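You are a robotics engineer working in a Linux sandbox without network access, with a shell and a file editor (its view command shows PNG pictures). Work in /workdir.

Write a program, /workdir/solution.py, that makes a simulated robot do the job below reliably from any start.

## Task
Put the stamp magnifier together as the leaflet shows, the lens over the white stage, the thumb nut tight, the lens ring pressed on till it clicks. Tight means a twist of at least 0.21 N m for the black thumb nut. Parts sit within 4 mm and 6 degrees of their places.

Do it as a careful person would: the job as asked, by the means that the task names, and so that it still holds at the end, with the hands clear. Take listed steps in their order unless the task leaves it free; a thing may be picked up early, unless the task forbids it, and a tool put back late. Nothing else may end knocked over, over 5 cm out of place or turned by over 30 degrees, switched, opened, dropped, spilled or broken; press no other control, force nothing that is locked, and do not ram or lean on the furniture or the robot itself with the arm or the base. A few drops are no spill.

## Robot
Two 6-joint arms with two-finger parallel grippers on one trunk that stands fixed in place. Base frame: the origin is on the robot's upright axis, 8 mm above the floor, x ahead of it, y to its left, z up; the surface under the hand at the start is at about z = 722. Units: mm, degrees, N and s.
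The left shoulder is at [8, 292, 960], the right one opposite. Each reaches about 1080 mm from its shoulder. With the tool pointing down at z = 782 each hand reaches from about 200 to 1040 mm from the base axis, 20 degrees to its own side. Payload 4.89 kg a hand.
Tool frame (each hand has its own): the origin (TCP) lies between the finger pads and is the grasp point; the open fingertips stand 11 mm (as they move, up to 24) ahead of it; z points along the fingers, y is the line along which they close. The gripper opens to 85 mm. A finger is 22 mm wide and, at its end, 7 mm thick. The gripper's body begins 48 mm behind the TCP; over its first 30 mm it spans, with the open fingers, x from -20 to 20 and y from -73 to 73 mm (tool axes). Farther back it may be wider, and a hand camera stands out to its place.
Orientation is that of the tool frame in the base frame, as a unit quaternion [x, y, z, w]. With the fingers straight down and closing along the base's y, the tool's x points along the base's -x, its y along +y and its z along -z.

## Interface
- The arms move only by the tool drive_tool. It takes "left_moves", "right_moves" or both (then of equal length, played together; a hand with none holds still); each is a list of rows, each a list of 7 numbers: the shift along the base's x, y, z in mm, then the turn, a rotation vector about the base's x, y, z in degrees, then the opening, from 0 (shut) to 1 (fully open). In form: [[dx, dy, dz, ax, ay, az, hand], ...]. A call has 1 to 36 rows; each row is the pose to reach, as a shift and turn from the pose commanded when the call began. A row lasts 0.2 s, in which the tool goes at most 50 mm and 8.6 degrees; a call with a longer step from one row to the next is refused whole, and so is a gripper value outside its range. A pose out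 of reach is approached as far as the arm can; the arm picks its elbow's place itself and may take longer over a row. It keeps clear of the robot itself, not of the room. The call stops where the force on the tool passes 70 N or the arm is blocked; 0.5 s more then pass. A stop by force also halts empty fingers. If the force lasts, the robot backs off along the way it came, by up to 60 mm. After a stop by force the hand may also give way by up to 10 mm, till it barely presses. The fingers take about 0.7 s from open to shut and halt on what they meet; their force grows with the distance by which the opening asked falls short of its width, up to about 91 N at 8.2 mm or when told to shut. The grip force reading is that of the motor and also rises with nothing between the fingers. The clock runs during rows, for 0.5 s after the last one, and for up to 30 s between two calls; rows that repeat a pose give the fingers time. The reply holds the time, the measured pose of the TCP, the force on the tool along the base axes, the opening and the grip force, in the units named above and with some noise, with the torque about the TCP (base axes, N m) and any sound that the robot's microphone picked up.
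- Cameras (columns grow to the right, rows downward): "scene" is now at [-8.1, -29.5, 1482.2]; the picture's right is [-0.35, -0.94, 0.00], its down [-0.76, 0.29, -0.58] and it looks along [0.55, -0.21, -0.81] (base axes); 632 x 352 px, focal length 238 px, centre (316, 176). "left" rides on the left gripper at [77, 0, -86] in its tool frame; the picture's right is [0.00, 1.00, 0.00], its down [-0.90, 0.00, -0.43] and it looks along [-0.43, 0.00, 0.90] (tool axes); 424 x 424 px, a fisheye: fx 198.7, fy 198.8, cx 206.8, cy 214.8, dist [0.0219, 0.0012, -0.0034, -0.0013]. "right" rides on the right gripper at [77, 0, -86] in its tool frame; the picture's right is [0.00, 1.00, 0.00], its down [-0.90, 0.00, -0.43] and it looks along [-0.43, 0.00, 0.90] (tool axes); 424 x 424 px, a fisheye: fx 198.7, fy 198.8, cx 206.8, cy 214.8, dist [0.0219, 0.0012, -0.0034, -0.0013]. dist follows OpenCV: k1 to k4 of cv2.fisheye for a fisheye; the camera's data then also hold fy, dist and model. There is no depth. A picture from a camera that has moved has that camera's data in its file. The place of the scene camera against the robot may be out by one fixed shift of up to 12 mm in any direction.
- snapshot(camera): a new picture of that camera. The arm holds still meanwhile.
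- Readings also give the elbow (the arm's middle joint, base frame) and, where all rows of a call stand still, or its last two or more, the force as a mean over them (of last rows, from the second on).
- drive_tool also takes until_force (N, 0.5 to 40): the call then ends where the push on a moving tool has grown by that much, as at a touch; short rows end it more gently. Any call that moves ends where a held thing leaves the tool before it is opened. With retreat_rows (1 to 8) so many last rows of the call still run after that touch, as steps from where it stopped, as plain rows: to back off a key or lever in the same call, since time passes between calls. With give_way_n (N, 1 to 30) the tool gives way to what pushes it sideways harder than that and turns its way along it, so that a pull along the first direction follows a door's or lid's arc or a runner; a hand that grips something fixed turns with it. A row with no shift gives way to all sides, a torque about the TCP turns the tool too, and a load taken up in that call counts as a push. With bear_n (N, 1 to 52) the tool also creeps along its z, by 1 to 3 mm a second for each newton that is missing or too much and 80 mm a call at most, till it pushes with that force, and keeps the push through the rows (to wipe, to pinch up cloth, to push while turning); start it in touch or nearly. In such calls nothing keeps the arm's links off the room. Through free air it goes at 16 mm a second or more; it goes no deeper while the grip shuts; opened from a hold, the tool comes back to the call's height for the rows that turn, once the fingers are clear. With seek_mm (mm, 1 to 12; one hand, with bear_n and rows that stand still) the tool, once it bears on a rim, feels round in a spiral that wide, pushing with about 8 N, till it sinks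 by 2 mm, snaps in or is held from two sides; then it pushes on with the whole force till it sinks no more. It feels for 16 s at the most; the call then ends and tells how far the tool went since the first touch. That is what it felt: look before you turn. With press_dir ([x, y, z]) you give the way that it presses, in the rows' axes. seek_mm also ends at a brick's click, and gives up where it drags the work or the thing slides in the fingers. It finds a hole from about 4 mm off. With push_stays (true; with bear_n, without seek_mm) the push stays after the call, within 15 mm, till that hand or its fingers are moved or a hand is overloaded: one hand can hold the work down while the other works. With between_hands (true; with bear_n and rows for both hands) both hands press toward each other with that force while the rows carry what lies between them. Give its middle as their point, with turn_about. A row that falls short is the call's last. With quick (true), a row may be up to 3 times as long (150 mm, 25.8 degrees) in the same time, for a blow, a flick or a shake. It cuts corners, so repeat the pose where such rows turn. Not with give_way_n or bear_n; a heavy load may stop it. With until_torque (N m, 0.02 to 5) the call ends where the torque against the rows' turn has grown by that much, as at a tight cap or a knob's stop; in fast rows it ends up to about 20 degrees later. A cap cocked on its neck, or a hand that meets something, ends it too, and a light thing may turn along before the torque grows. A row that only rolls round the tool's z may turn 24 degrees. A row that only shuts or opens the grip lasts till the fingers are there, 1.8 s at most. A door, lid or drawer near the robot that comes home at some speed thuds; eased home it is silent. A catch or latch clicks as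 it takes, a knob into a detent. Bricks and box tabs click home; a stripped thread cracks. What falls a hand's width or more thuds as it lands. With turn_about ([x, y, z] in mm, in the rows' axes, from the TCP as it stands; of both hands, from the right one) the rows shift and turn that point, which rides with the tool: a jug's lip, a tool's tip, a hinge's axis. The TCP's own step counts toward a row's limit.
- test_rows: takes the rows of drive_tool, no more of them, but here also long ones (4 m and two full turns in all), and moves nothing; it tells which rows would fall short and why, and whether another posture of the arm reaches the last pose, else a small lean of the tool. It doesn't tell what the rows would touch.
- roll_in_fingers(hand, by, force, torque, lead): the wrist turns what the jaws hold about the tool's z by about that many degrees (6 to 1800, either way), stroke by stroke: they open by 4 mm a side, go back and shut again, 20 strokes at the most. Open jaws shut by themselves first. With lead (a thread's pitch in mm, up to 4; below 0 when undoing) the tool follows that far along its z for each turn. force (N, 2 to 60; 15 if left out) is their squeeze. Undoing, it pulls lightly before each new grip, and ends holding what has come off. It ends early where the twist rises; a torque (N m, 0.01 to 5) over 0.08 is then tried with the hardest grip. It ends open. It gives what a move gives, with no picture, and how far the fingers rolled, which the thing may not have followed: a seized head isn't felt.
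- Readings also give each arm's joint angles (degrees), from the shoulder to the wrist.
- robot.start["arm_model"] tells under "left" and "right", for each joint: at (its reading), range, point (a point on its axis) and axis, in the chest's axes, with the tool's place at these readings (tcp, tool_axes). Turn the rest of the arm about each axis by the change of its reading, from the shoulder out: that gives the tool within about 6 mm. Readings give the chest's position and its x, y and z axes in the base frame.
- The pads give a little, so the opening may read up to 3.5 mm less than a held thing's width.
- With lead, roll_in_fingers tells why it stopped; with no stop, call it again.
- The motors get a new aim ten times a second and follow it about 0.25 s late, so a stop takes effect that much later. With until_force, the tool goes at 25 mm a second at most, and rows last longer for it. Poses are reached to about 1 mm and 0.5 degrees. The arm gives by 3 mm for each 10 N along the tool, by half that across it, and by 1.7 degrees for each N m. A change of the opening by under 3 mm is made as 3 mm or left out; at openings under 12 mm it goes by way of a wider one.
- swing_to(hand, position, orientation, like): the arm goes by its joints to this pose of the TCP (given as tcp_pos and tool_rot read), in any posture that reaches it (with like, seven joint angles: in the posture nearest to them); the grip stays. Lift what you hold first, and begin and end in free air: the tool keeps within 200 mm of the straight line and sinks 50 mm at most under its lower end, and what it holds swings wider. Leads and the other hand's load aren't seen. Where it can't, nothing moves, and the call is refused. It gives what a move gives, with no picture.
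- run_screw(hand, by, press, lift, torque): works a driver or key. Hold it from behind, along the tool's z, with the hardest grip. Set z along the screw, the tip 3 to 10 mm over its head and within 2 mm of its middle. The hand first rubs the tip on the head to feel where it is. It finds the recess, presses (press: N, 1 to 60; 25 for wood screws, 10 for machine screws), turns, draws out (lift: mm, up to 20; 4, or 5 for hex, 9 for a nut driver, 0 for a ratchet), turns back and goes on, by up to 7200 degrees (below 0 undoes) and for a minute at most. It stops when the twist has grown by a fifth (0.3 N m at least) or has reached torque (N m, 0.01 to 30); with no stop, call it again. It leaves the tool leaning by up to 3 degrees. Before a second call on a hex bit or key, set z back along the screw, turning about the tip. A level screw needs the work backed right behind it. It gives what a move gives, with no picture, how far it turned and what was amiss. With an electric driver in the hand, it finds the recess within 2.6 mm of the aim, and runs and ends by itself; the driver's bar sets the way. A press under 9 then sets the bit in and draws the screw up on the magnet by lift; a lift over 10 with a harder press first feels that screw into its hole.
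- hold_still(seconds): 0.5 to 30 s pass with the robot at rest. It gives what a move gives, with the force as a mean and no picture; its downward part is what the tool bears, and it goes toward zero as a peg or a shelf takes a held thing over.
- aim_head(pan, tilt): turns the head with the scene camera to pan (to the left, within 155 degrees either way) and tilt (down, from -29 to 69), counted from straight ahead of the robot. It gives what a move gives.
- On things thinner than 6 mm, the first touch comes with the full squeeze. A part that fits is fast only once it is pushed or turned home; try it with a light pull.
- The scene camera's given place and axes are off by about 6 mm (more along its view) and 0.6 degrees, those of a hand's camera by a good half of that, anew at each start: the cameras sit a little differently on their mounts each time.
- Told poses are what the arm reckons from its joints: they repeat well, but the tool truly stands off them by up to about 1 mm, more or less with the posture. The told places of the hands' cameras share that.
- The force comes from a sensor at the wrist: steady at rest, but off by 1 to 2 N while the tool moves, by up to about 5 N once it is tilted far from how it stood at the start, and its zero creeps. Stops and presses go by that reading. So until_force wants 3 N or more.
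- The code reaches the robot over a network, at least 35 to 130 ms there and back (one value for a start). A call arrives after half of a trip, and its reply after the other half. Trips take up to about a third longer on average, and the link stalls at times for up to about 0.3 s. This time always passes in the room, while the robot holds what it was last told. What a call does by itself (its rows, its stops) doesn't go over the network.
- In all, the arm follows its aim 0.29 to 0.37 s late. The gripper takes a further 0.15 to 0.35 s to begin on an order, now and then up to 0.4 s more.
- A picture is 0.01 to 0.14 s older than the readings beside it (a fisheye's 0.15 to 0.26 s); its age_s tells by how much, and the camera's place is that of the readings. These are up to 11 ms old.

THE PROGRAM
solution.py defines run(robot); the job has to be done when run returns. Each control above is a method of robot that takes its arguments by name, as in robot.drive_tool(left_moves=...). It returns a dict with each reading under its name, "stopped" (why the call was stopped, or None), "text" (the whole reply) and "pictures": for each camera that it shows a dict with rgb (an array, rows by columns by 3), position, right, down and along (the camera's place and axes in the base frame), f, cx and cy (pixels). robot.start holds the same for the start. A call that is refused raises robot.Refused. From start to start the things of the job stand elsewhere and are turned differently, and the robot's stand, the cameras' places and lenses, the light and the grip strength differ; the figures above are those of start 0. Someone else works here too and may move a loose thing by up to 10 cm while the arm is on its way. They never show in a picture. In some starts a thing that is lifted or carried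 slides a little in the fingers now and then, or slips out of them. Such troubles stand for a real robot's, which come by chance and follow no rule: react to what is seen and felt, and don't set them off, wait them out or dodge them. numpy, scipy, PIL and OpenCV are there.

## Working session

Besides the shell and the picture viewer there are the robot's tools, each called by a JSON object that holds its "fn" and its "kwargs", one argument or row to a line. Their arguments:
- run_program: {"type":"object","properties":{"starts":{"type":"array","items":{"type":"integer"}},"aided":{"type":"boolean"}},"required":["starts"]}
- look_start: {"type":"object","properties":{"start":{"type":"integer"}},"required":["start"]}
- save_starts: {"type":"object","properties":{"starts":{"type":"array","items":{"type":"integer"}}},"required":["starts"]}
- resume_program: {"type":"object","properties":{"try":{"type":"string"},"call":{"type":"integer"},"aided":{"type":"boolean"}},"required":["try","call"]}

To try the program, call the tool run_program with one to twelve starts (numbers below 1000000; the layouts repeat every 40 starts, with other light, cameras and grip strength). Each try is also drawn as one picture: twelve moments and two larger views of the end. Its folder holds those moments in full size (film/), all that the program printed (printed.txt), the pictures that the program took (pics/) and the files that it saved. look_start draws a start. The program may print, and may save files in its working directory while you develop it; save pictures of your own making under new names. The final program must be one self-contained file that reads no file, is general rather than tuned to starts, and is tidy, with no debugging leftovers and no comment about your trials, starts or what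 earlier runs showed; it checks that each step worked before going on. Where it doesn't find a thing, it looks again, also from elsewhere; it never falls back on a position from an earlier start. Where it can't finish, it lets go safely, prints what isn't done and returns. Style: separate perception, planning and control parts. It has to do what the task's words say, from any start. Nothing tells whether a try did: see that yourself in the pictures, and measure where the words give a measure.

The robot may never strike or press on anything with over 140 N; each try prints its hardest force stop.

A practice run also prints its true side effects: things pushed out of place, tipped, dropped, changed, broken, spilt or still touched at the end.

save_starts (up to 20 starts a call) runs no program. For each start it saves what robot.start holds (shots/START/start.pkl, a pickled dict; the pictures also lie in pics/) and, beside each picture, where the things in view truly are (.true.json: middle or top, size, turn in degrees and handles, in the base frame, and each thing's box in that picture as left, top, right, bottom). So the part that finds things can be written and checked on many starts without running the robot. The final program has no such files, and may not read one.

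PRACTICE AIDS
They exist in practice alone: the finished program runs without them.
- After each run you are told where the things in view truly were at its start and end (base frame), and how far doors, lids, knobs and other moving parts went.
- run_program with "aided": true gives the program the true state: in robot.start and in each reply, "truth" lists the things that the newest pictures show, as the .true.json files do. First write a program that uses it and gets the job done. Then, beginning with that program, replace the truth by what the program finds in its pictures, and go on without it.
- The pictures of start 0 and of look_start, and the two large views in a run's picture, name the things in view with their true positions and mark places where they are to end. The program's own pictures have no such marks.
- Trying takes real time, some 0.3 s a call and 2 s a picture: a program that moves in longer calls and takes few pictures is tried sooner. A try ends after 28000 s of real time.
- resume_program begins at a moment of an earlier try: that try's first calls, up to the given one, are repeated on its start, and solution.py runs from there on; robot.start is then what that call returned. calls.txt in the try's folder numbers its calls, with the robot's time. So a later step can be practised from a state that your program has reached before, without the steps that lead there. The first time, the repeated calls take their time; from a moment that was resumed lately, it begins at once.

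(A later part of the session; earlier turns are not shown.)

```bash
cd /workdir && ls && wc -l src/* dev/hook.py && cat src/00* src/10_geometry.py src/20_models.py
```

```text
all.txt
build.sh
dev
dev.sh
pics
runs
shots
solution.py
src
start0
t.py
t2.py
   86 src/10_geometry.py
  242 src/20_models.py
  217 src/30_perception.py
  226 src/35_parts.py
  354 src/40_planning.py
  149 src/50_control.py
  327 src/60_job.py
   67 dev/hook.py
 1668 total
"""Assemble the stamp magnifier with a two-armed robot.

The program has five parts: models of the kit and of the hand, perception, planning, control and
the job itself. Lengths are in mm and angles in degrees; a pose is a 4 x 4 matrix. Unless said
otherwise, poses are in the bench frame: its origin lies on the board under the middle of the
magnifier's base, x points away from the robot, y from the post to the seat and z up.
"""

import functools
import itertools
from dataclasses import dataclass

import cv2
import numpy as np
from numpy.lib.stride_tricks import sliding_window_view
from scipy.spatial.transform import Rotation


# ==================================================================================================
# Geometry
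# ==================================================================================================

UP = np.array([0.0, 0.0, 1.0])


def shift(x=0.0, y=0.0, z=0.0):
    pose = np.eye(4)
    pose[:3, 3] = x, y, z
    return pose


def turn(x=0.0, y=0.0, z=0.0):
    """The pose that turns by this rotation vector."""
    pose = np.eye(4)
    pose[:3, :3] = cv2.Rodrigues(np.radians([x, y, z]))[0]
    return pose


def inverse(pose):
    return np.linalg.inv(pose)


def carry(pose, points):
    """Points (n x 3) moved by a pose, or by each of a stack of poses."""
    return points @ np.swapaxes(pose[..., :3, :3], -1, -2) + pose[..., None, :3, 3]


def length(vectors):
    return np.sqrt(np.einsum("...i,...i", vectors, vectors))


def unit(vectors):
    return vectors / (length(vectors)[..., None] + 1e-12)


def rotation_vector(pose):
    return Rotation.from_matrix(pose[:3, :3]).as_rotvec(degrees=True)


def angle_between(first, second):
    return float(np.degrees(np.arccos(np.clip(first @ second, -1, 1))))


def turn_onto(source, target):
    """The shortest turn that takes one unit vector to another."""
    axis = np.cross(source, target)
    if length(axis) < 1e-9:
        axis = np.cross(source, np.eye(3)[np.argmin(abs(source))])
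    return turn(*unit(axis) * angle_between(source, target))


def tilt_of(pose):
    return angle_between(pose[:3, 2], UP)


def wrap(angle):
    return (angle + 180) % 360 - 180


def ramp(value, zero, one):
    return np.clip((value - zero) / (one - zero), 0, 1)


def grid(*axes):
    """All combinations of the values along the axes, as an array of points."""
    return np.stack(np.meshgrid(*axes, indexing="ij"), -1).astype(float)
# ==================================================================================================
# Models
# ==================================================================================================

EDGE_SPACING = 3.5      # between the sampled points of an edge
GRAZE = 0.4             # a sight line may cut this deep into a solid and still pass


def slab(start, step, low, high):
    """The stretch of the lines start + t * step that lies between two bounds."""
    step = np.where(abs(step) < 1e-9, 1e-9, step)
    first, second = (low - start) / step, (high - start) / step
    return np.minimum(first, second), np.maximum(first, second)


def line_samples(start, end, size):
    """Points and tangents along straight edges of the given size."""
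    count = int(np.clip(size / EDGE_SPACING, 2, 60))
    share = ((np.arange(count) + 1) / (count + 1))[:, None]
    points = start[..., None, :] + share * (end - start)[..., None, :]
    return np.concatenate(np.broadcast_arrays(points, unit(end - start)[..., None, :]), -1)


class Tube:
    """An upright hollow cylinder; a full one if its bore radius is 0."""

    def __init__(self, bore, radius, bottom, top, x=0.0, y=0.0):
        self.bore, self.radius, self.bottom, self.top = bore, radius, bottom, top
        self.axis = np.array([x, y, 0.0])

    def circle(self, radius, height, spacing):
        angle = np.linspace(0, 2 * np.pi, max(10, int(2 * np.pi * radius / spacing)), False)
        cos, sin, zero = np.cos(angle), np.sin(angle), 0 * angle
        return np.c_[self.axis + np.c_[radius * cos, radius * sin, zero + height], -sin, cos, zero]

    def creases(self, spacing=EDGE_SPACING):
        return np.vstack([self.circle(radius, height, spacing)
                          for radius in (self.radius, self.bore) if radius
                          for height in (self.bottom, self.top)])

    def outlines(self, eyes):
        """The two sides of the cylinder as each of the eyes sees them."""
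        offset = eyes[:, :2] - self.axis[:2]
        bearing = np.arctan2(offset[:, 1], offset[:, 0])
        spread = np.arccos(self.radius / np.maximum(length(offset), self.radius))
        sides = [self.axis + self.radius * np.c_[np.cos(angle), np.sin(angle), 0 * angle]
                 for angle in (bearing - spread, bearing + spread)]
        return [line_samples(side + self.bottom * UP, side + self.top * UP, self.top - self.bottom)
                for side in sides]

    def skin(self, spacing):
        heights = np.linspace(self.bottom, self.top, 3 + int((self.top - self.bottom) / spacing))
        rings = [(self.radius, height) for height in heights]
        rings += [((self.bore + self.radius) / 2, height) for height in (self.bottom, self.top)]
        return np.vstack([self.circle(*ring, spacing)[:, :3] for ring in rings])

    def distance(self, points):
        radial = length(points[..., :2] - self.axis[:2])
        across = radial - self.radius
        if self.bore:
            across = np.maximum(across, self.bore - radial)
        along = np.maximum(self.bottom - points[..., 2], points[..., 2] - self.top)
        return np.where(np.minimum(across, along) > 0, np.hypot(across, along),
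                        np.maximum(across, along))

    def blocks(self, points, sight):
        """Whether the solid lies on the lines from the points to points + sight."""
        start, step = points[..., :2] - self.axis[:2], sight[..., :2]
        square = length(step) ** 2 + 1e-9
        nearest = -np.einsum("...i,...i", start, step) / square
        miss = length(start) ** 2 - nearest ** 2 * square
        enter, leave = slab(points[..., 2], sight[..., 2], self.bottom + GRAZE, self.top - GRAZE)
        chord = np.sqrt(np.maximum((self.radius - GRAZE) ** 2 - miss, 0) / square)
        enter = np.maximum(np.maximum(enter, nearest - chord), 0)
        leave = np.minimum(np.minimum(leave, nearest + chord), 1)
        chord = np.sqrt(np.maximum((self.bore + GRAZE) ** 2 - miss, 0) / square)
        return (enter < leave) & ((enter < nearest - chord) | (leave > nearest + chord))


class Box:
    """A block along the axes."""

    def __init__(self, x0, x1, y0, y1, z0, z1):
        self.low, self.high = np.sort(np.array([[x0, y0, z0], [x1, y1, z1]], float), 0)
        self.corners = grid(*zip(self.low, self.high)).reshape(-1, 3)

    def creases(self):
        return np.vstack([line_samples(start, end, length(end - start))
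                          for start, end in itertools.combinations(self.corners, 2)
                          if np.count_nonzero(start != end) == 1])

    def outlines(self, eyes):
        return []

    def skin(self, spacing):
        points = grid(*[np.linspace(low, high, 2 + int((high - low) / spacing))
                        for low, high in zip(self.low, self.high)]).reshape(-1, 3)
        return points[self.distance(points) > -1e-6]

    def distance(self, points):
        beyond = np.maximum(self.low - points, points - self.high)
        deepest = np.maximum(np.maximum(beyond[..., 0], beyond[..., 1]), beyond[..., 2])
        return length(np.maximum(beyond, 0)) + np.minimum(deepest, 0)

    def blocks(self, points, sight):
        enter, leave = slab(points, sight, self.low + GRAZE, self.high - GRAZE)
        return np.maximum(enter.max(-1), 0) < np.minimum(leave.min(-1), 1)


class Shape:
    """A union of solids."""

    def __init__(self, *solids):
        self.solids = solids
        self.creases = np.vstack([solid.creases() for solid in solids])

    def edges(self, eyes):
        """For each eye, the points and tangents of all edges, whether hidden or not."""
        edges = [np.broadcast_to(self.creases, (len(eyes), *self.creases.shape))]
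        edges += [outline for solid in self.solids for outline in solid.outlines(eyes)]
        return np.split(np.concatenate(edges, 1), 2, -1)

    def hides(self, points, eyes):
        sight = eyes[..., None, :] - points
        return np.any([solid.blocks(points, sight) for solid in self.solids], 0)

    def distance(self, points):
        return np.min([solid.distance(points) for solid in self.solids], 0)

    def prominence(self, points, tangents, eyes):
        """How much each edge point counts when it is looked for in a picture."""
        return np.ones(points.shape[:-1])


class Part(Shape):
    """A loose part. Its frame has z along its axis, 0 at its foot; its first solid is gripped."""

    def __init__(self, name, finish, solids, home, entry, cover, reversible=False):
        super().__init__(*solids)
        self.name, self.finish, self.body = name, finish, solids[0]
        self.home = home                # its pose in the finished magnifier
        self.entry = entry              # how far over its home it first meets what takes it
        self.cover = cover              # how much of its foot the fingers must leave free
        self.reversible = reversible    # whether either end may be up
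        self.round = isinstance(self.body, Tube)
        self.skin = np.vstack([solid.skin(5) for solid in solids])
        self.height = self.skin[:, 2].max()
        self.radius = self.skin[:, 1].max()
        self.middle = self.height / 2 * UP
        self.hull = Shape(*[Tube(0, solid.radius, solid.bottom, solid.top)
                            if isinstance(solid, Tube) else solid for solid in solids])

    def centre(self, pose):
        return carry(pose, self.middle[None])[0]

    def outward(self, points, tangents, eyes):
        """For edge points on the outline the way out of it, and 0 for all others."""
        sight = unit(points - eyes[:, None])
        across, behind = unit(np.cross(sight, tangents)), points + 200 * sight
        inside = [1.0 * self.hull.hides(behind + 1.2 * side * across, eyes) for side in (-1, 1)]
        return across * (inside[0] - inside[1])[..., None]

    def prominence(self, points, tangents, eyes):
        if self.finish != "black":
            return super().prominence(points, tangents, eyes)
        return 0.3 + 0.7 * length(self.outward(points, tangents, eyes))


class Kit:
    """The magnifier kit. Its proportions are fixed; its scale has to be measured."""

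    def __init__(self, scale):
        def tube(*sizes):
            return Tube(*np.multiply(sizes, scale))

        def box(*sizes):
            return Box(*np.multiply(sizes, scale))

        def part(name, finish, solids, y, z, entry, cover, reversible=False):
            return Part(name, finish, solids, shift(0, y * scale, z * scale), entry * scale,
                        cover * scale, reversible)

        seat, post = 32.0, -40.0
        self.scale = scale
        self.board = box(-80, 170, -310, 310, -14, 0)
        self.plate = box(-54, 54, -82, 82, 4, 13.5)
        fixed = (self.board, self.plate, tube(25.5, 30.5, 13.5, 19.5, 0, seat),
                 box(-5, 5, post - 5, post + 5, 13.5, 85), tube(0, 3.8, 85, 111, 0, post))
        self.landmarks = Shape(*fixed)
        self.bench = Shape(*fixed, tube(0, 5, 0, 14, -20.5, 224.7))
        self.table_height = self.board.low[2]
        self.disc = part("stage disc", "enamel", [tube(20, 24, 0, 15), tube(0, 20.5, 0, 15)],
                         seat, 13.8, 6, 7)
        self.sleeve = part("height sleeve", "black", [tube(7.3, 10.8, 0, 60)],
                           post, 13.8, 97, 36, True)
        self.arm = part("lens arm", "brass",
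                        [box(-10.7, 10.7, -85, -23, 0, 14), tube(22.3, 25.8, 0, 20),
                         tube(17.6, 22.8, 0, 13.5), box(-5.2, 5.2, -77.2, -66.8, 0, 14)],
                        seat, 73.8, 37, 1.5)
        self.collar = part("steel collar", "steel", [tube(4.3, 11, 0, 9)], post, 86.5, 25, 2, True)
        self.nut = part("black thumb nut", "black", [tube(4, 14, 5, 15), tube(4, 8.6, 0, 5.5)],
                        post, 95, 16, 5)
        self.lens = part("magnifier lens", "glass", [tube(18.7, 22, 0, 14)], seat, 86.5, 7, 8, True)
        self.ring = part("lens ring", "steel", [tube(26.3, 29.5, 0, 17), tube(18.3, 29, 14, 17)],
                         seat, 87, 14, 4)
        self.parts = (self.disc, self.sleeve, self.arm, self.collar, self.nut, self.lens, self.ring)

    def ground(self, places):
        """The height of what carries a thing at these places: base plate, board or table."""
        def over(box):
            return np.all((places[..., :2] > box.low[:2]) & (places[..., :2] < box.high[:2]), -1)

        return np.select([over(self.plate), over(self.board)], [self.plate.high[2], 0.0],
                         self.table_height)

    def over_ground(self, points):
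        """The distance of points from the table, the board and the base plate."""
        return np.min([points[..., 2] - self.table_height, self.board.distance(points),
                       self.plate.distance(points)], 0)


FULL_OPENING = 85.0
PAD_HALF_WIDTH = 11.0
CAMERA_ON_TOOL = np.array([77.0, 0.0, -86.0])
DOWN = turn(y=180)      # the tool pointing down, with its camera toward the robot


def fingertip(opening):
    """How far the fingertips stand ahead of the TCP; the fingers swing on parallel links."""
    return np.sqrt(57.15 ** 2 - (opening / 2 - 5) ** 2) - 32.1


def finger_boxes(opening):
    """Blocks round the fingers and their links, in the tool frame."""
    tip, pad = fingertip(opening), opening / 2
    boxes = [Box(-20, 20, -70, 70, -90, -64)]
    for side in (-1, 1):
        boxes += [Box(-11, 11, side * pad, side * (pad + 8), tip - 21, tip),
                  Box(-12, 12, side * pad, side * (pad + 17), tip - 39, tip - 21),
                  Box(-19, 19, side * pad, side * (pad + 31), tip - 55, tip - 39),
                  Box(-19, 19, side * pad / 1.5, side * min(pad + 45, 73), -64, tip - 55)]
    return boxescat: 'src/00*': No such file or directory
```

```bash
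cd /workdir && cat src/50_control.py src/60_job.py dev/hook.py build.sh dev.sh
```

```text
# ==================================================================================================
# Control
# ==================================================================================================

MAX_ROWS = 36
TOUCH = 5.0             # N at which a feeling move stops


class Hand:
    """One arm with its gripper and camera; poses are in the bench frame."""

    def __init__(self, robot, side, planner):
        self.robot, self.side, self.planner = robot, side, planner
        self.calibration = planner.calibrations[side]
        self.reply = robot.start
        self.asked = self.opening
        self.part = self.grasp = None       # what it holds, and how

    def reading(self, name):
        return np.array(self.reply[f"{self.side}_{name}"], float)

    @property
    def opening(self):
        return float(self.reading("opening"))

    @property
    def told_pose(self):
        pose = shift(*self.reading("tcp_pos"))
        pose[:3, :3] = Rotation.from_quat(self.reading("tool_rot")).as_matrix()
        return pose

    @property
    def pose(self):
        return inverse(self.calibration.bench) @ self.told_pose

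    def heard(self, *sounds):
        return any(line.startswith("heard") and sound in line
                   for line in self.reply["text"].splitlines() for sound in sounds)

    def look(self):
        self.reply = self.robot.snapshot(camera=self.side)
        return View(self.reply["pictures"][self.side], self.calibration, self.told_pose,
                    self.opening)

    def drive(self, steps, **options):
        """Send shifts and turns in the robot's base frame. Returns why it stopped, or None."""
        rows = [[*map(float, step), float(np.clip(self.asked / FULL_OPENING, 0, 1))]
                for step in steps]
        self.reply = self.robot.drive_tool(**{f"{self.side}_moves": rows}, **options)
        stopped = self.reply["stopped"]
        if self.grasp and (self.opening < self.grasp.width - 4 or "left the tool" in str(stopped)):
            self.reply = self.robot.hold_still(seconds=0.5)
            if self.opening < self.asked + 1.5:
                name, self.part, self.grasp = self.part.name, None, None
                raise Setback(f"the {name} slipped out of the fingers")
        return stopped

    def path(self, waypoints, pace):
        """A pose for each row along the waypoints, at most pace mm apart, with gentle ends."""
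        poses = []
        for start, end in itertools.pairwise([self.pose, *waypoints]):
            fine = self.planner.glide(self.side, start, end, np.linspace(0, 1, 13))
            swing = 12 * max(length(rotation_vector(inverse(a) @ b))
                             for a, b in itertools.pairwise(fine))
            rows = max(length((end - start)[:3, 3]) / pace, swing / 8)
            if rows > 0.02 or end is waypoints[-1]:
                speeds = np.ones(int(rows) + 1)
                if pace > 10 and rows > 0.3:
                    speeds = np.r_[0.5, speeds[1:], 0.5]
                poses += self.planner.glide(self.side, start, end, speeds.cumsum() / speeds.sum())
        return poses

    def follow(self, waypoints, pace, **options):
        """Move through the waypoints. Returns why it stopped early, or None."""
        poses = [self.calibration.bench @ pose for pose in self.path(waypoints, pace)]
        poses.append(poses[-1])
        origin = self.told_pose
        while poses:
            steps = []
            for pose in poses[:MAX_ROWS]:
                steps.append(np.r_[(pose - origin)[:3, 3], rotation_vector(pose @ inverse(origin))])
                if length(steps[-1][3:]) > 165:
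                    break
            stopped = self.drive(steps, **options)
            origin, poses = poses[len(steps) - 1], poses[len(steps):]
            if stopped or length((self.told_pose - origin)[:3, 3]) > (25 if poses else 8):
                return stopped or "the arm fell short"
        return None

    def move(self, *waypoints, pace=45.0):
        """Move through free air."""
        stopped = self.follow(waypoints, pace)
        if stopped:
            raise Setback(f"the {self.side} hand didn't get where it should: {stopped}")

    def travel(self, goal):
        """Go to a pose, round whatever is in the way."""
        self.move(*self.planner.route(self.side, self.pose, goal, max(self.asked, self.opening),
                                      self.part, self.grasp and self.grasp.held),
                  pace=35.0 if self.grasp else 45.0)

    def settle(self, goal):
        """Take out what is left of the way to a pose close by."""
        for _ in range(3):
            error = inverse(self.pose) @ goal
            if length(error[:2, 3]) < 0.3 and abs(error[2, 3]) < 0.6 and length(rotation_vector(error)) < 0.4:
                break
            self.move(goal, pace=15.0)

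    def feel(self, goal, pace=3.0, force=TOUCH):
        """Move straight toward a pose till something is touched. Returns whether it was."""
        return bool(self.follow([goal], pace, until_force=force))

    def rise(self, height):
        self.move(shift(z=height) @ self.pose, pace=15.0)

    def set_opening(self, opening):
        self.asked = min(opening, FULL_OPENING)
        self.drive(np.zeros((2, 6)))

    def close_on(self, part, grasp, squeeze):
        self.set_opening(grasp.width - squeeze)
        if not -3.5 < self.opening - grasp.width < 2.5 or self.reading("grip_force") < 5:
            found = self.opening
            self.set_opening(grasp.opening)
            raise Setback(f"the fingers closed to {found:.0f} mm, which is not the {part.name}")
        self.part, self.grasp = part, grasp

    def let_go(self, spare=14.0):
        self.part = self.grasp = None
        self.set_opening(self.opening + spare)

    def seek(self):
        """Bear on a rim and feel round for the opening under the held part."""
        self.drive(np.zeros((2, 6)), bear_n=8, seek_mm=5)

    def push(self, depth):
        """Command the tool down from where it was last told to be. Returns the force on it."""
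        steps = int(abs(depth) / 4) + 1
        self.drive([[0, 0, -depth * min(1, (row + 1) / steps), 0, 0, 0] for row in range(steps + 2)])
        return self.reading("force")[2]

    def screw(self, angle, torque, lead):
        """Turn what is between the fingers on its thread. Returns whether the torque was met."""
        self.part = self.grasp = None
        self.reply = self.robot.roll_in_fingers(hand=self.side, by=angle, force=20, torque=torque,
                                                lead=lead)
        self.asked = self.opening
        return "torque asked for" in str(self.reply["stopped"])
# ==================================================================================================
# The job
# ==================================================================================================

BOARD_HEIGHT_GUESS = 744.0      # over the robot's base; the search for the board begins here
NUT_TORQUE, NUT_LEAD = 0.32, 1.25
NUT_RUN = 9.0                   # the thread takes the nut within this of its seat
RING_FORCE = 63.0
ATTEMPTS = 8                    # at each step


class Job:
    def __init__(self, robot):
        self.robot = robot
        self.planner = Planner(Kit(USUAL_SCALE),
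                               {side: Calibration(np.eye(4), np.eye(4)) for side in SIDES})
        self.hands = {side: Hand(robot, side, self.planner) for side in SIDES}
        self.things = self.planner.things
        self.fitted = []

    @property
    def kit(self):
        return self.planner.kit

    @property
    def loose(self):
        return [part for part in self.kit.parts if part not in self.fitted]

    @property
    def assembly(self):
        return [(part, part.home) for part in self.fitted]

    def use(self, side):
        """The hand of this side, once the other is out of its way."""
        for hand in self.hands.values():
            if hand.side != side:
                self.park(hand)
        return self.hands[side]

    def park(self, hand):
        rest = self.planner.rest_pose(hand.side)
        if length((hand.pose - rest)[:3, 3]) > 25:
            hand.travel(rest)

    # ---- Finding things --------------------------------------------------------------------------

    def find_bench(self):
        """Get a first idea of where the board lies."""
        unknown = Calibration(np.eye(4), np.eye(4))
        pictures = self.robot.start["pictures"]
        views = [View(pictures["scene"], unknown)]
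        views += [View(pictures[side], unknown, hand.told_pose) for side, hand in self.hands.items()]
        bench = spot_bench(views, BOARD_HEIGHT_GUESS)
        for hand in self.hands.values():
            hand.calibration.bench = bench

    def views_from(self, hand, stations):
        """Pictures from those of the stations (x, y to the hand's side, z, yaw) that it reaches."""
        sign, views = SIDES[hand.side], []
        hand.asked = FULL_OPENING
        for x, y, z, yaw in stations:
            poses = (tool_pose((x - back, sign * y, z), sign * yaw) for back in range(0, 121, 20))
            pose = next((pose for pose in poses if self.planner.reaches(hand.side, pose, 10)), None)
            if pose is not None:
                hand.travel(pose)
                views.append(hand.look())
        return views

    def survey(self):
        """Measure the bench and the cameras' mounts, find the parts and touch the board."""
        views, scales = [], []
        for side in SIDES:
            hand = self.use(side)
            own = self.views_from(hand, [(85, 330, 185, 0), (-10, 250, 175, 0), (95, 150, 175, 0)])
            scale, _ = calibrate(hand.calibration, own, USUAL_SCALE, (16, 12, 8, 5), (10, 10, 2),
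                                 size=0.03)
            own += self.views_from(hand, [(0, 0, 150, -90), (60, 0, 150, 0), (0, 0, 150, 90)])
            scale, _ = calibrate(hand.calibration, own, scale, (12, 8, 5), (5, 5, 1), (2, 0.1), 0.02)
            scale, met = calibrate(hand.calibration, own, scale, (5, 4, 3, 2, 1.5), (5, 5, 1),
                                   (3, 0.4), 0.02)
            if met < 0.35:
                raise Setback("the board and the base aren't where they seemed to be")
            views += own
            scales.append(scale)
        self.planner.kit = Kit(np.mean(scales))
        self.note(detect(self.kit, self.loose, views))
        for side in reversed(SIDES):
            self.touch_board(self.use(side))

    def touch_board(self, hand):
        """Find the board's height under the fingertips, which the pictures alone leave open."""
        places = self.planner.free_places(np.array([0, 130 * SIDES[hand.side], 0]), needed=35)
        tools = (tool_pose(place + fingertip(25) * UP) for _, place in places)
        tool = next(tool for tool in tools if self.planner.reaches(hand.side, tool, 60)
                    and self.planner.clearances(hand.side, shift(z=12) @ tool, 25)[0] > 11)
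        hand.asked = 25
        hand.travel(shift(z=18) @ tool)
        if not hand.feel(shift(z=-14) @ tool):
            raise Setback("the fingers don't meet the board")
        hand.rise(2.5)
        hand.feel(shift(z=-6) @ hand.pose, pace=0.7)
        error = hand.pose[2, 3] - tool[2, 3]
        view = hand.look()
        hand.calibration.bench = shift(z=error) @ hand.calibration.bench
        hand.calibration.mount = inverse(view.told) @ shift(z=error) @ view.told @ hand.calibration.mount
        hand.rise(20)

    def note(self, sightings):
        """Keep the best sighting of each part, unless a far better one is known."""
        for part in self.loose:
            new = best_of(sighting for sighting in sightings if sighting.part is part)
            if new and (part not in self.things or new.score > 0.8 * self.things[part].score):
                self.things[part] = new

    def look_at(self, place, height, sides=SIDES):
        """Two pictures of a place from different directions, and the hand that took them."""
        side, poses = self.planner.viewpoints(place, height,
                                              {side: self.hands[side].pose for side in sides})
        hand, views = self.use(side), []
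        hand.asked = FULL_OPENING
        for pose in poses:
            hand.travel(pose)
            views.append(hand.look())
        return hand, views

    def search(self, part, near):
        """Candidates for a missing part: first round a place, then all over the work area."""
        def candidates(views):
            known = [self.things[other] for other in self.fitted]
            found = detect(self.kit, self.loose, views, known)
            self.note([sighting for sighting in found if sighting.part is not part])
            return [sighting for sighting in found if sighting.part is part]

        if near is not None:
            yield from candidates(self.look_at(near * [1, 1, 0], 150)[1])[:2]
        stations = [(85, 330, 170, 0), (-70, 330, 170, 0), (-90, 140, 170, 0), (0, 170, 170, 0),
                    (95, 170, 170, 0), (70, 30, 170, 0)]
        yield from candidates([view for side in SIDES
                               for view in self.views_from(self.use(side), stations)])[:4]

    def inspect(self, guess, sides=SIDES):
        """Look closely where a part should be. Returns a sighting or None, the hand, the views."""
        part = guess.part
        self.things[part] = guess
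        hand, views = self.look_at(guess.centre, 45, sides)
        found = best_of([examine(self.kit, other, guess.centre, 14, views, other is not part, 4)
                         for other in self.loose])
        if found.part is not part or found.score < LIKELY:
            del self.things[part]
            return None, hand, views
        self.things[part] = found = levelled(self.kit, found)
        return found, hand, views

    def locate(self, part):
        """Find a part, wherever it has got to."""
        guess = self.things.get(part)
        candidates = self.search(part, guess.centre if guess else None)
        for candidate in itertools.chain([guess] if guess and guess.score else [], candidates):
            found, hand, views = self.inspect(candidate)
            if found:
                return found, hand, views
        raise Setback(f"the {part.name} is nowhere to be seen")

    # ---- Handling the parts ----------------------------------------------------------------------

    def pick(self, sighting, grasp):
        """Take a part, if a last picture shows it still there."""
        part, hand = sighting.part, self.use(grasp.side)
        hand.asked = max(grasp.opening, min(hand.asked, grasp.width + 30))
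        before = grasp.tool @ shift(z=-STAND_OFF)
        hand.travel(before)
        last = refine(self.kit, part, sighting.pose, [hand.look()], [2, 2, 0.2, 0.2, 0.2, 1])
        if last.score < 0.5 * sighting.score or length(last.centre - sighting.centre) > 3.5:
            raise Setback(f"the {part.name} is no longer where it was seen")
        hand.asked = grasp.opening
        hand.move(before)
        hand.feel(grasp.tool, pace=5.0, force=7.0)
        if length((hand.pose - grasp.tool)[:3, 3]) > 2:
            raise Setback(f"the fingers met something on their way to the {part.name}")
        hand.settle(grasp.tool)
        hand.close_on(part, grasp, 9 if part is self.kit.arm else 7)
        held = inverse(hand.pose) @ sighting.pose
        grasp.held[[0, 2], 3] = held[[0, 2], 3]
        hand.rise(15)
        return hand

    def put_down(self, hand, tool):
        part, held = hand.part, hand.grasp.held
        hand.travel(shift(z=14) @ tool)
        hand.feel(shift(z=-3) @ tool)
        self.things[part] = Sighting(part, hand.pose @ held, LIKELY)
        hand.let_go()
        hand.move(hand.pose @ shift(z=-STAND_OFF), pace=15.0)

    def fetch(self, part):
        """Get a part into a hand the right way up, putting it down in between where needed."""
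        for _ in range(5):
            sighting, hand, _ = self.locate(part)
            tools = {side: each.pose for side, each in self.hands.items()}
            grasp = (self.planner.direct_grasp(sighting, {hand.side: hand.pose})
                     or self.planner.direct_grasp(sighting, tools))
            if grasp:
                return self.pick(sighting, grasp)
            grasp, tool = self.planner.restaging(sighting)
            self.put_down(self.pick(sighting, grasp), tool)
        raise Setback(f"the {part.name} doesn't come to lie the right way up")

    def insert(self, hand):
        """Lower the held part into its place, feeling for the opening if it lands on a rim."""
        part, grasp = hand.part, hand.grasp
        goal = self.planner.fitting_pose(hand.side, part, grasp.held, grasp.width + 14)
        hand.travel(shift(z=part.entry + 14) @ goal)
        view = hand.look()
        self.check_hold(hand, view)
        slack = NUT_RUN if part is self.kit.nut else 2.5
        for _ in range(2):
            hand.settle(shift(z=part.entry + 4) @ goal)
            for _ in range(3):
                hand.feel(shift(z=goal[2, 3] - hand.pose[2, 3] - 3) @ hand.pose, pace=4.0)
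                gap = hand.pose[2, 3] - goal[2, 3]
                if gap < slack:
                    return
                hand.seek()
                if hand.pose[2, 3] - goal[2, 3] < slack:
                    return
                if hand.pose[2, 3] - goal[2, 3] > gap - 2:
                    break
            hand.rise(goal[2, 3] + part.entry + 4 - hand.pose[2, 3])
        raise Setback(f"the {part.name} doesn't go into its place")

    def check_hold(self, hand, view):
        pass

    def tighten(self, hand):
        """Run the nut down and see that it stands the torque without turning further."""
        nut = self.kit.nut
        seated = nut.home[2, 3] + nut.cover + fingertip(2 * nut.radius)
        held = 0
        for _ in range(8):
            held = held + 1 if hand.screw(60 if held else 1800, NUT_TORQUE, NUT_LEAD) else 0
            gap = hand.pose[2, 3] - seated
            if held == 2 or gap < -3.5:
                break
        if held < 2 or abs(gap) > 3.5:
            raise Setback("the thumb nut doesn't come tight on the collar")

    def press(self, hand):
        """Press the ring with both fingertips till it clicks."""
        ring = self.kit.ring
        opening = 2 * ring.solids[1].bore
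        tools = [ring.home @ tool_pose((0, 0, ring.height + fingertip(opening)), yaw)
                 for yaw in (-90, -60, -30, 0)]
        tool = next(tool for tool in tools if self.planner.reaches(hand.side, tool, 10))
        hand.asked = opening
        hand.travel(shift(z=8) @ tool)
        hand.settle(shift(z=8) @ tool)
        if not hand.feel(shift(z=-4) @ tool, pace=2.0):
            raise Setback("the fingers don't meet the lens ring")
        zero, force, depth, clicked = hand.reading("force")[2], 0.0, 0.0, False
        while not clicked and force < RING_FORCE - 3 and depth < 30:
            step = min(0.22 * (RING_FORCE - force), 6.0)
            force, depth = hand.push(step) - zero, depth + step
            clicked = hand.heard("snap", "click")
            if hand.reply["stopped"]:
                break
        hand.push(-depth - 5)
        hand.set_opening(FULL_OPENING)
        if not clicked:
            raise Setback("the lens ring doesn't click")

    def sits(self, part, hand):
        """Lift the open hand off a part and see whether that is in its place."""
        self.things[part] = Sighting(part, part.home, 1.0)
        hand.rise(45)
        found = refine(self.kit, part, part.home, [hand.look()], [1, 1, 0.5, 1, 1, 1],
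                       self.assembly)
        return found.score > 0.2 and length(found.centre - part.centre(part.home)) < 3

    def fit(self, part):
        hand = self.fetch(part)
        self.insert(hand)
        if part is self.kit.nut:
            self.tighten(hand)
        else:
            hand.let_go()
        if not self.sits(part, hand):
            raise Setback(f"the {part.name} isn't seen in its place")
        if part is self.kit.ring:
            self.press(hand)
            self.sits(part, hand)
        self.fitted.append(part)

    def recover(self):
        """Get both hands empty and into free air."""
        for hand in self.hands.values():
            if self.planner.clearances(hand.side, hand.pose, hand.opening)[0] < 10:
                hand.follow([hand.pose @ shift(z=-STAND_OFF)], 15.0)
            if hand.grasp:
                pose = hand.pose @ hand.grasp.held
                _, tool = self.planner.set_down(hand.part, hand.grasp, turn_onto(pose[:3, 2], UP) @ pose)
                self.put_down(hand, tool)

    def attempt(self, step, *arguments):
        for left in reversed(range(ATTEMPTS)):
            try:
                return step(*arguments)
            except (Setback, self.robot.Refused) as trouble:
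                print(f"Setback: {trouble}")
                self.recover()
                if not left:
                    raise

    def run(self):
        try:
            self.find_bench()
            self.attempt(self.survey)
            for part in self.kit.parts:
                self.attempt(self.fit, part)
            print("The magnifier is assembled: the nut is tight and the ring has clicked.")
        except (Setback, self.robot.Refused) as trouble:
            print(f"Stopped: {trouble}. Not fitted: {', '.join(part.name for part in self.loose)}.")
        for hand in self.hands.values():
            self.park(hand)


def run(robot):
    Job(robot).run()


# ---------------- dev hook (never in the final file)
import builtins,pickle,time,traceback,copy
np.set_printoptions(precision=1,suppress=True,linewidth=200)
_LOG=open('log.txt','w'); _S=dict(t=0,n=0,truth={},job=None,snaps=0); _REC=[]
def log(*a): builtins.print(f"#{_S['n']} {_S['t']:.0f}s",*a,file=_LOG,flush=True)
def print(*a): builtins.print(*a); log('!!',*a)
def _take(r):
    if 'time' in r: _S['t']=r['time']
    t=r.get('truth')
    if t: _S['truth'].update({x['name']:x for x in (t if isinstance(t,list) else t['things'])})
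class _Spy:
    def __init__(s,r): s.r=r; s.start=r.start; s.Refused=r.Refused; _take(r.start)
    def __getattr__(s,k):
        def f(**kw):
            r=getattr(s.r,k)(**kw); _S['n']+=1; _take(r)
            side='left' if 'left_moves' in kw or kw.get('hand')=='left' else 'right'
            ex=[l for l in r['text'].split('\n') if not l.startswith(('time','left_','right_','chest','head pan','left joints','right joints','hardest','stops so','truth','pictures','stopped'))]
            if k!='snapshot' and (ex or r['stopped'] and 'as much as was asked' not in r['stopped']): log('   >>',k,side,r['stopped'],ex,r[side+'_force'],r[side+'_opening'])
            return r
        return f
def _vs(f,cal):
    t=_S['truth'].get(f.part.name); s=f'{f.part.name[-6:]} {f.centre} t{tilt_of(f.pose):.0f} sc {f.score:.2f}'
    if t:
        c=carry(cal.bench@f.pose,np.array([[0,-29.5*_S['job'].kit.scale*(not f.part.round),f.part.height/2]]))[0]; s+=f" err {c-t['centre']} T{t['tilt']}"
    return s
def _wrap(o,name,after):
    g=getattr(o,name) if o else globals()[name]
    def f(*a,**k):
        t=time.process_time(); r=g(*a,**k); _S['dt']=time.process_time()-t; after(r,*a,**k); return r
    setattr(o,name,f) if o else globals().__setitem__(name,f)
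def _rec(kind,views,**k):
    J=_S['job']; _REC.append(dict(kind=kind,views=[(v.idx,v.op,copy.deepcopy((v.calibration.bench,v.calibration.mount))) for v in views],scale=J.kit.scale,fitted=len(J.fitted),truth=dict(_S['truth']),n=_S['n'],**k)); pickle.dump(_REC,open('rec.pkl','wb'))
def _look(v,h): v.idx=_S['snaps']; v.op=h.opening; _S['snaps']+=1; _S['view']=v
_wrap(Hand,'look',_look)
_wrap(None,'calibrate',lambda r,c,v,*a,**k:log('cal',np.round(r,3).tolist(),c.bench[:3,3],round(rotation_vector(c.bench)[2],2),c.mount[:3,3]))
def _det(r,kit,parts,views,*a,**k):
    log('detect',len(views),round(_S['dt'])); _rec('detect',views)
    for f in r: log('   ',_vs(f,views[0].calibration))
_wrap(None,'detect',_det)
def _touch(r,J,h):
    b=_S['truth'].get('magnifier base'); log('touch',h.side,h.calibration.bench[:3,3],h.calibration.mount[:3,3],b and (b['centre'],b['foot_top_z']))
_wrap(Job,'touch_board',_touch)
def _insp(r,J,g,*a):
    log('inspect',r[1].side,_vs(r[0],r[1].calibration) if r[0] else 'NONE at '+_vs(g,r[1].calibration)); _rec('inspect',r[2],part=g.part.name,guess=g.pose,pose=r[0] and r[0].pose)
_wrap(Job,'inspect',_insp)
_wrap(Planner,'restaging',lambda r,P,f:log('restage',r[0].side,round(r[0].cost,1),r[0].tool[:3,2],f.part.centre(r[0].held),'->',r[1][:3,2],r[1][:3,3],round(_S['dt'])))
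_wrap(Hand,'close_on',lambda r,h,p,g,s:log('closed',round(g.width,1),h.opening,h.reading('grip_force'),(inverse(g.tool)@h.pose)[:3,3],round(g.cost,1)))
def _pos(tag):
    def f(r,h,*a,**k):
        if h.grasp: log(tag,r,(inverse(h.part.home)@h.pose@h.grasp.held)[:3,3],h.reading('force'))
        elif r: log(tag,r,h.pose[:3,3],h.reading('force'),h.reading('wrist_torque')*100,h.opening)
    return f
for _n in ('feel','seek','push','screw'): _wrap(Hand,_n,_pos(_n))
def _ref(r,kit,part,pose,views,*a,**k):
    who=traceback.extract_stack()[-3].name
    if who not in('examine',): log(who,_vs(r,views[0].calibration),'moved',r.centre-part.centre(pose)); _rec(who,views,part=part.name,guess=pose,pose=r.pose)
_wrap(None,'refine',_ref)
def _hold(r,J,h,v):
    f=Sighting(h.part,h.pose@h.grasp.held,0); log('hold',_vs(f,h.calibration),h.opening,r); _rec('hold',[v],part=f.part.name,guess=f.pose,tool=h.pose)
_wrap(Job,'check_hold',_hold)
def run(robot):
    _S['job']=J=Job(_Spy(robot))
    try: J.run()
    except Exception: log(traceback.format_exc()); raise
    log('cpu',round(time.process_time()))
#!/bin/sh
cd /workdir
python - <<'P'
import glob
open('dev/sol.py','w').write('\n\n'.join(open(f).read().rstrip('\n')+'\n' for f in sorted(glob.glob('src/*.py'))))
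P
#!/bin/sh
cd /workdir; ./build.sh; cat dev/sol.py dev/hook.py > solution.py; (cd /tmp && python /workdir/solution.py)
```

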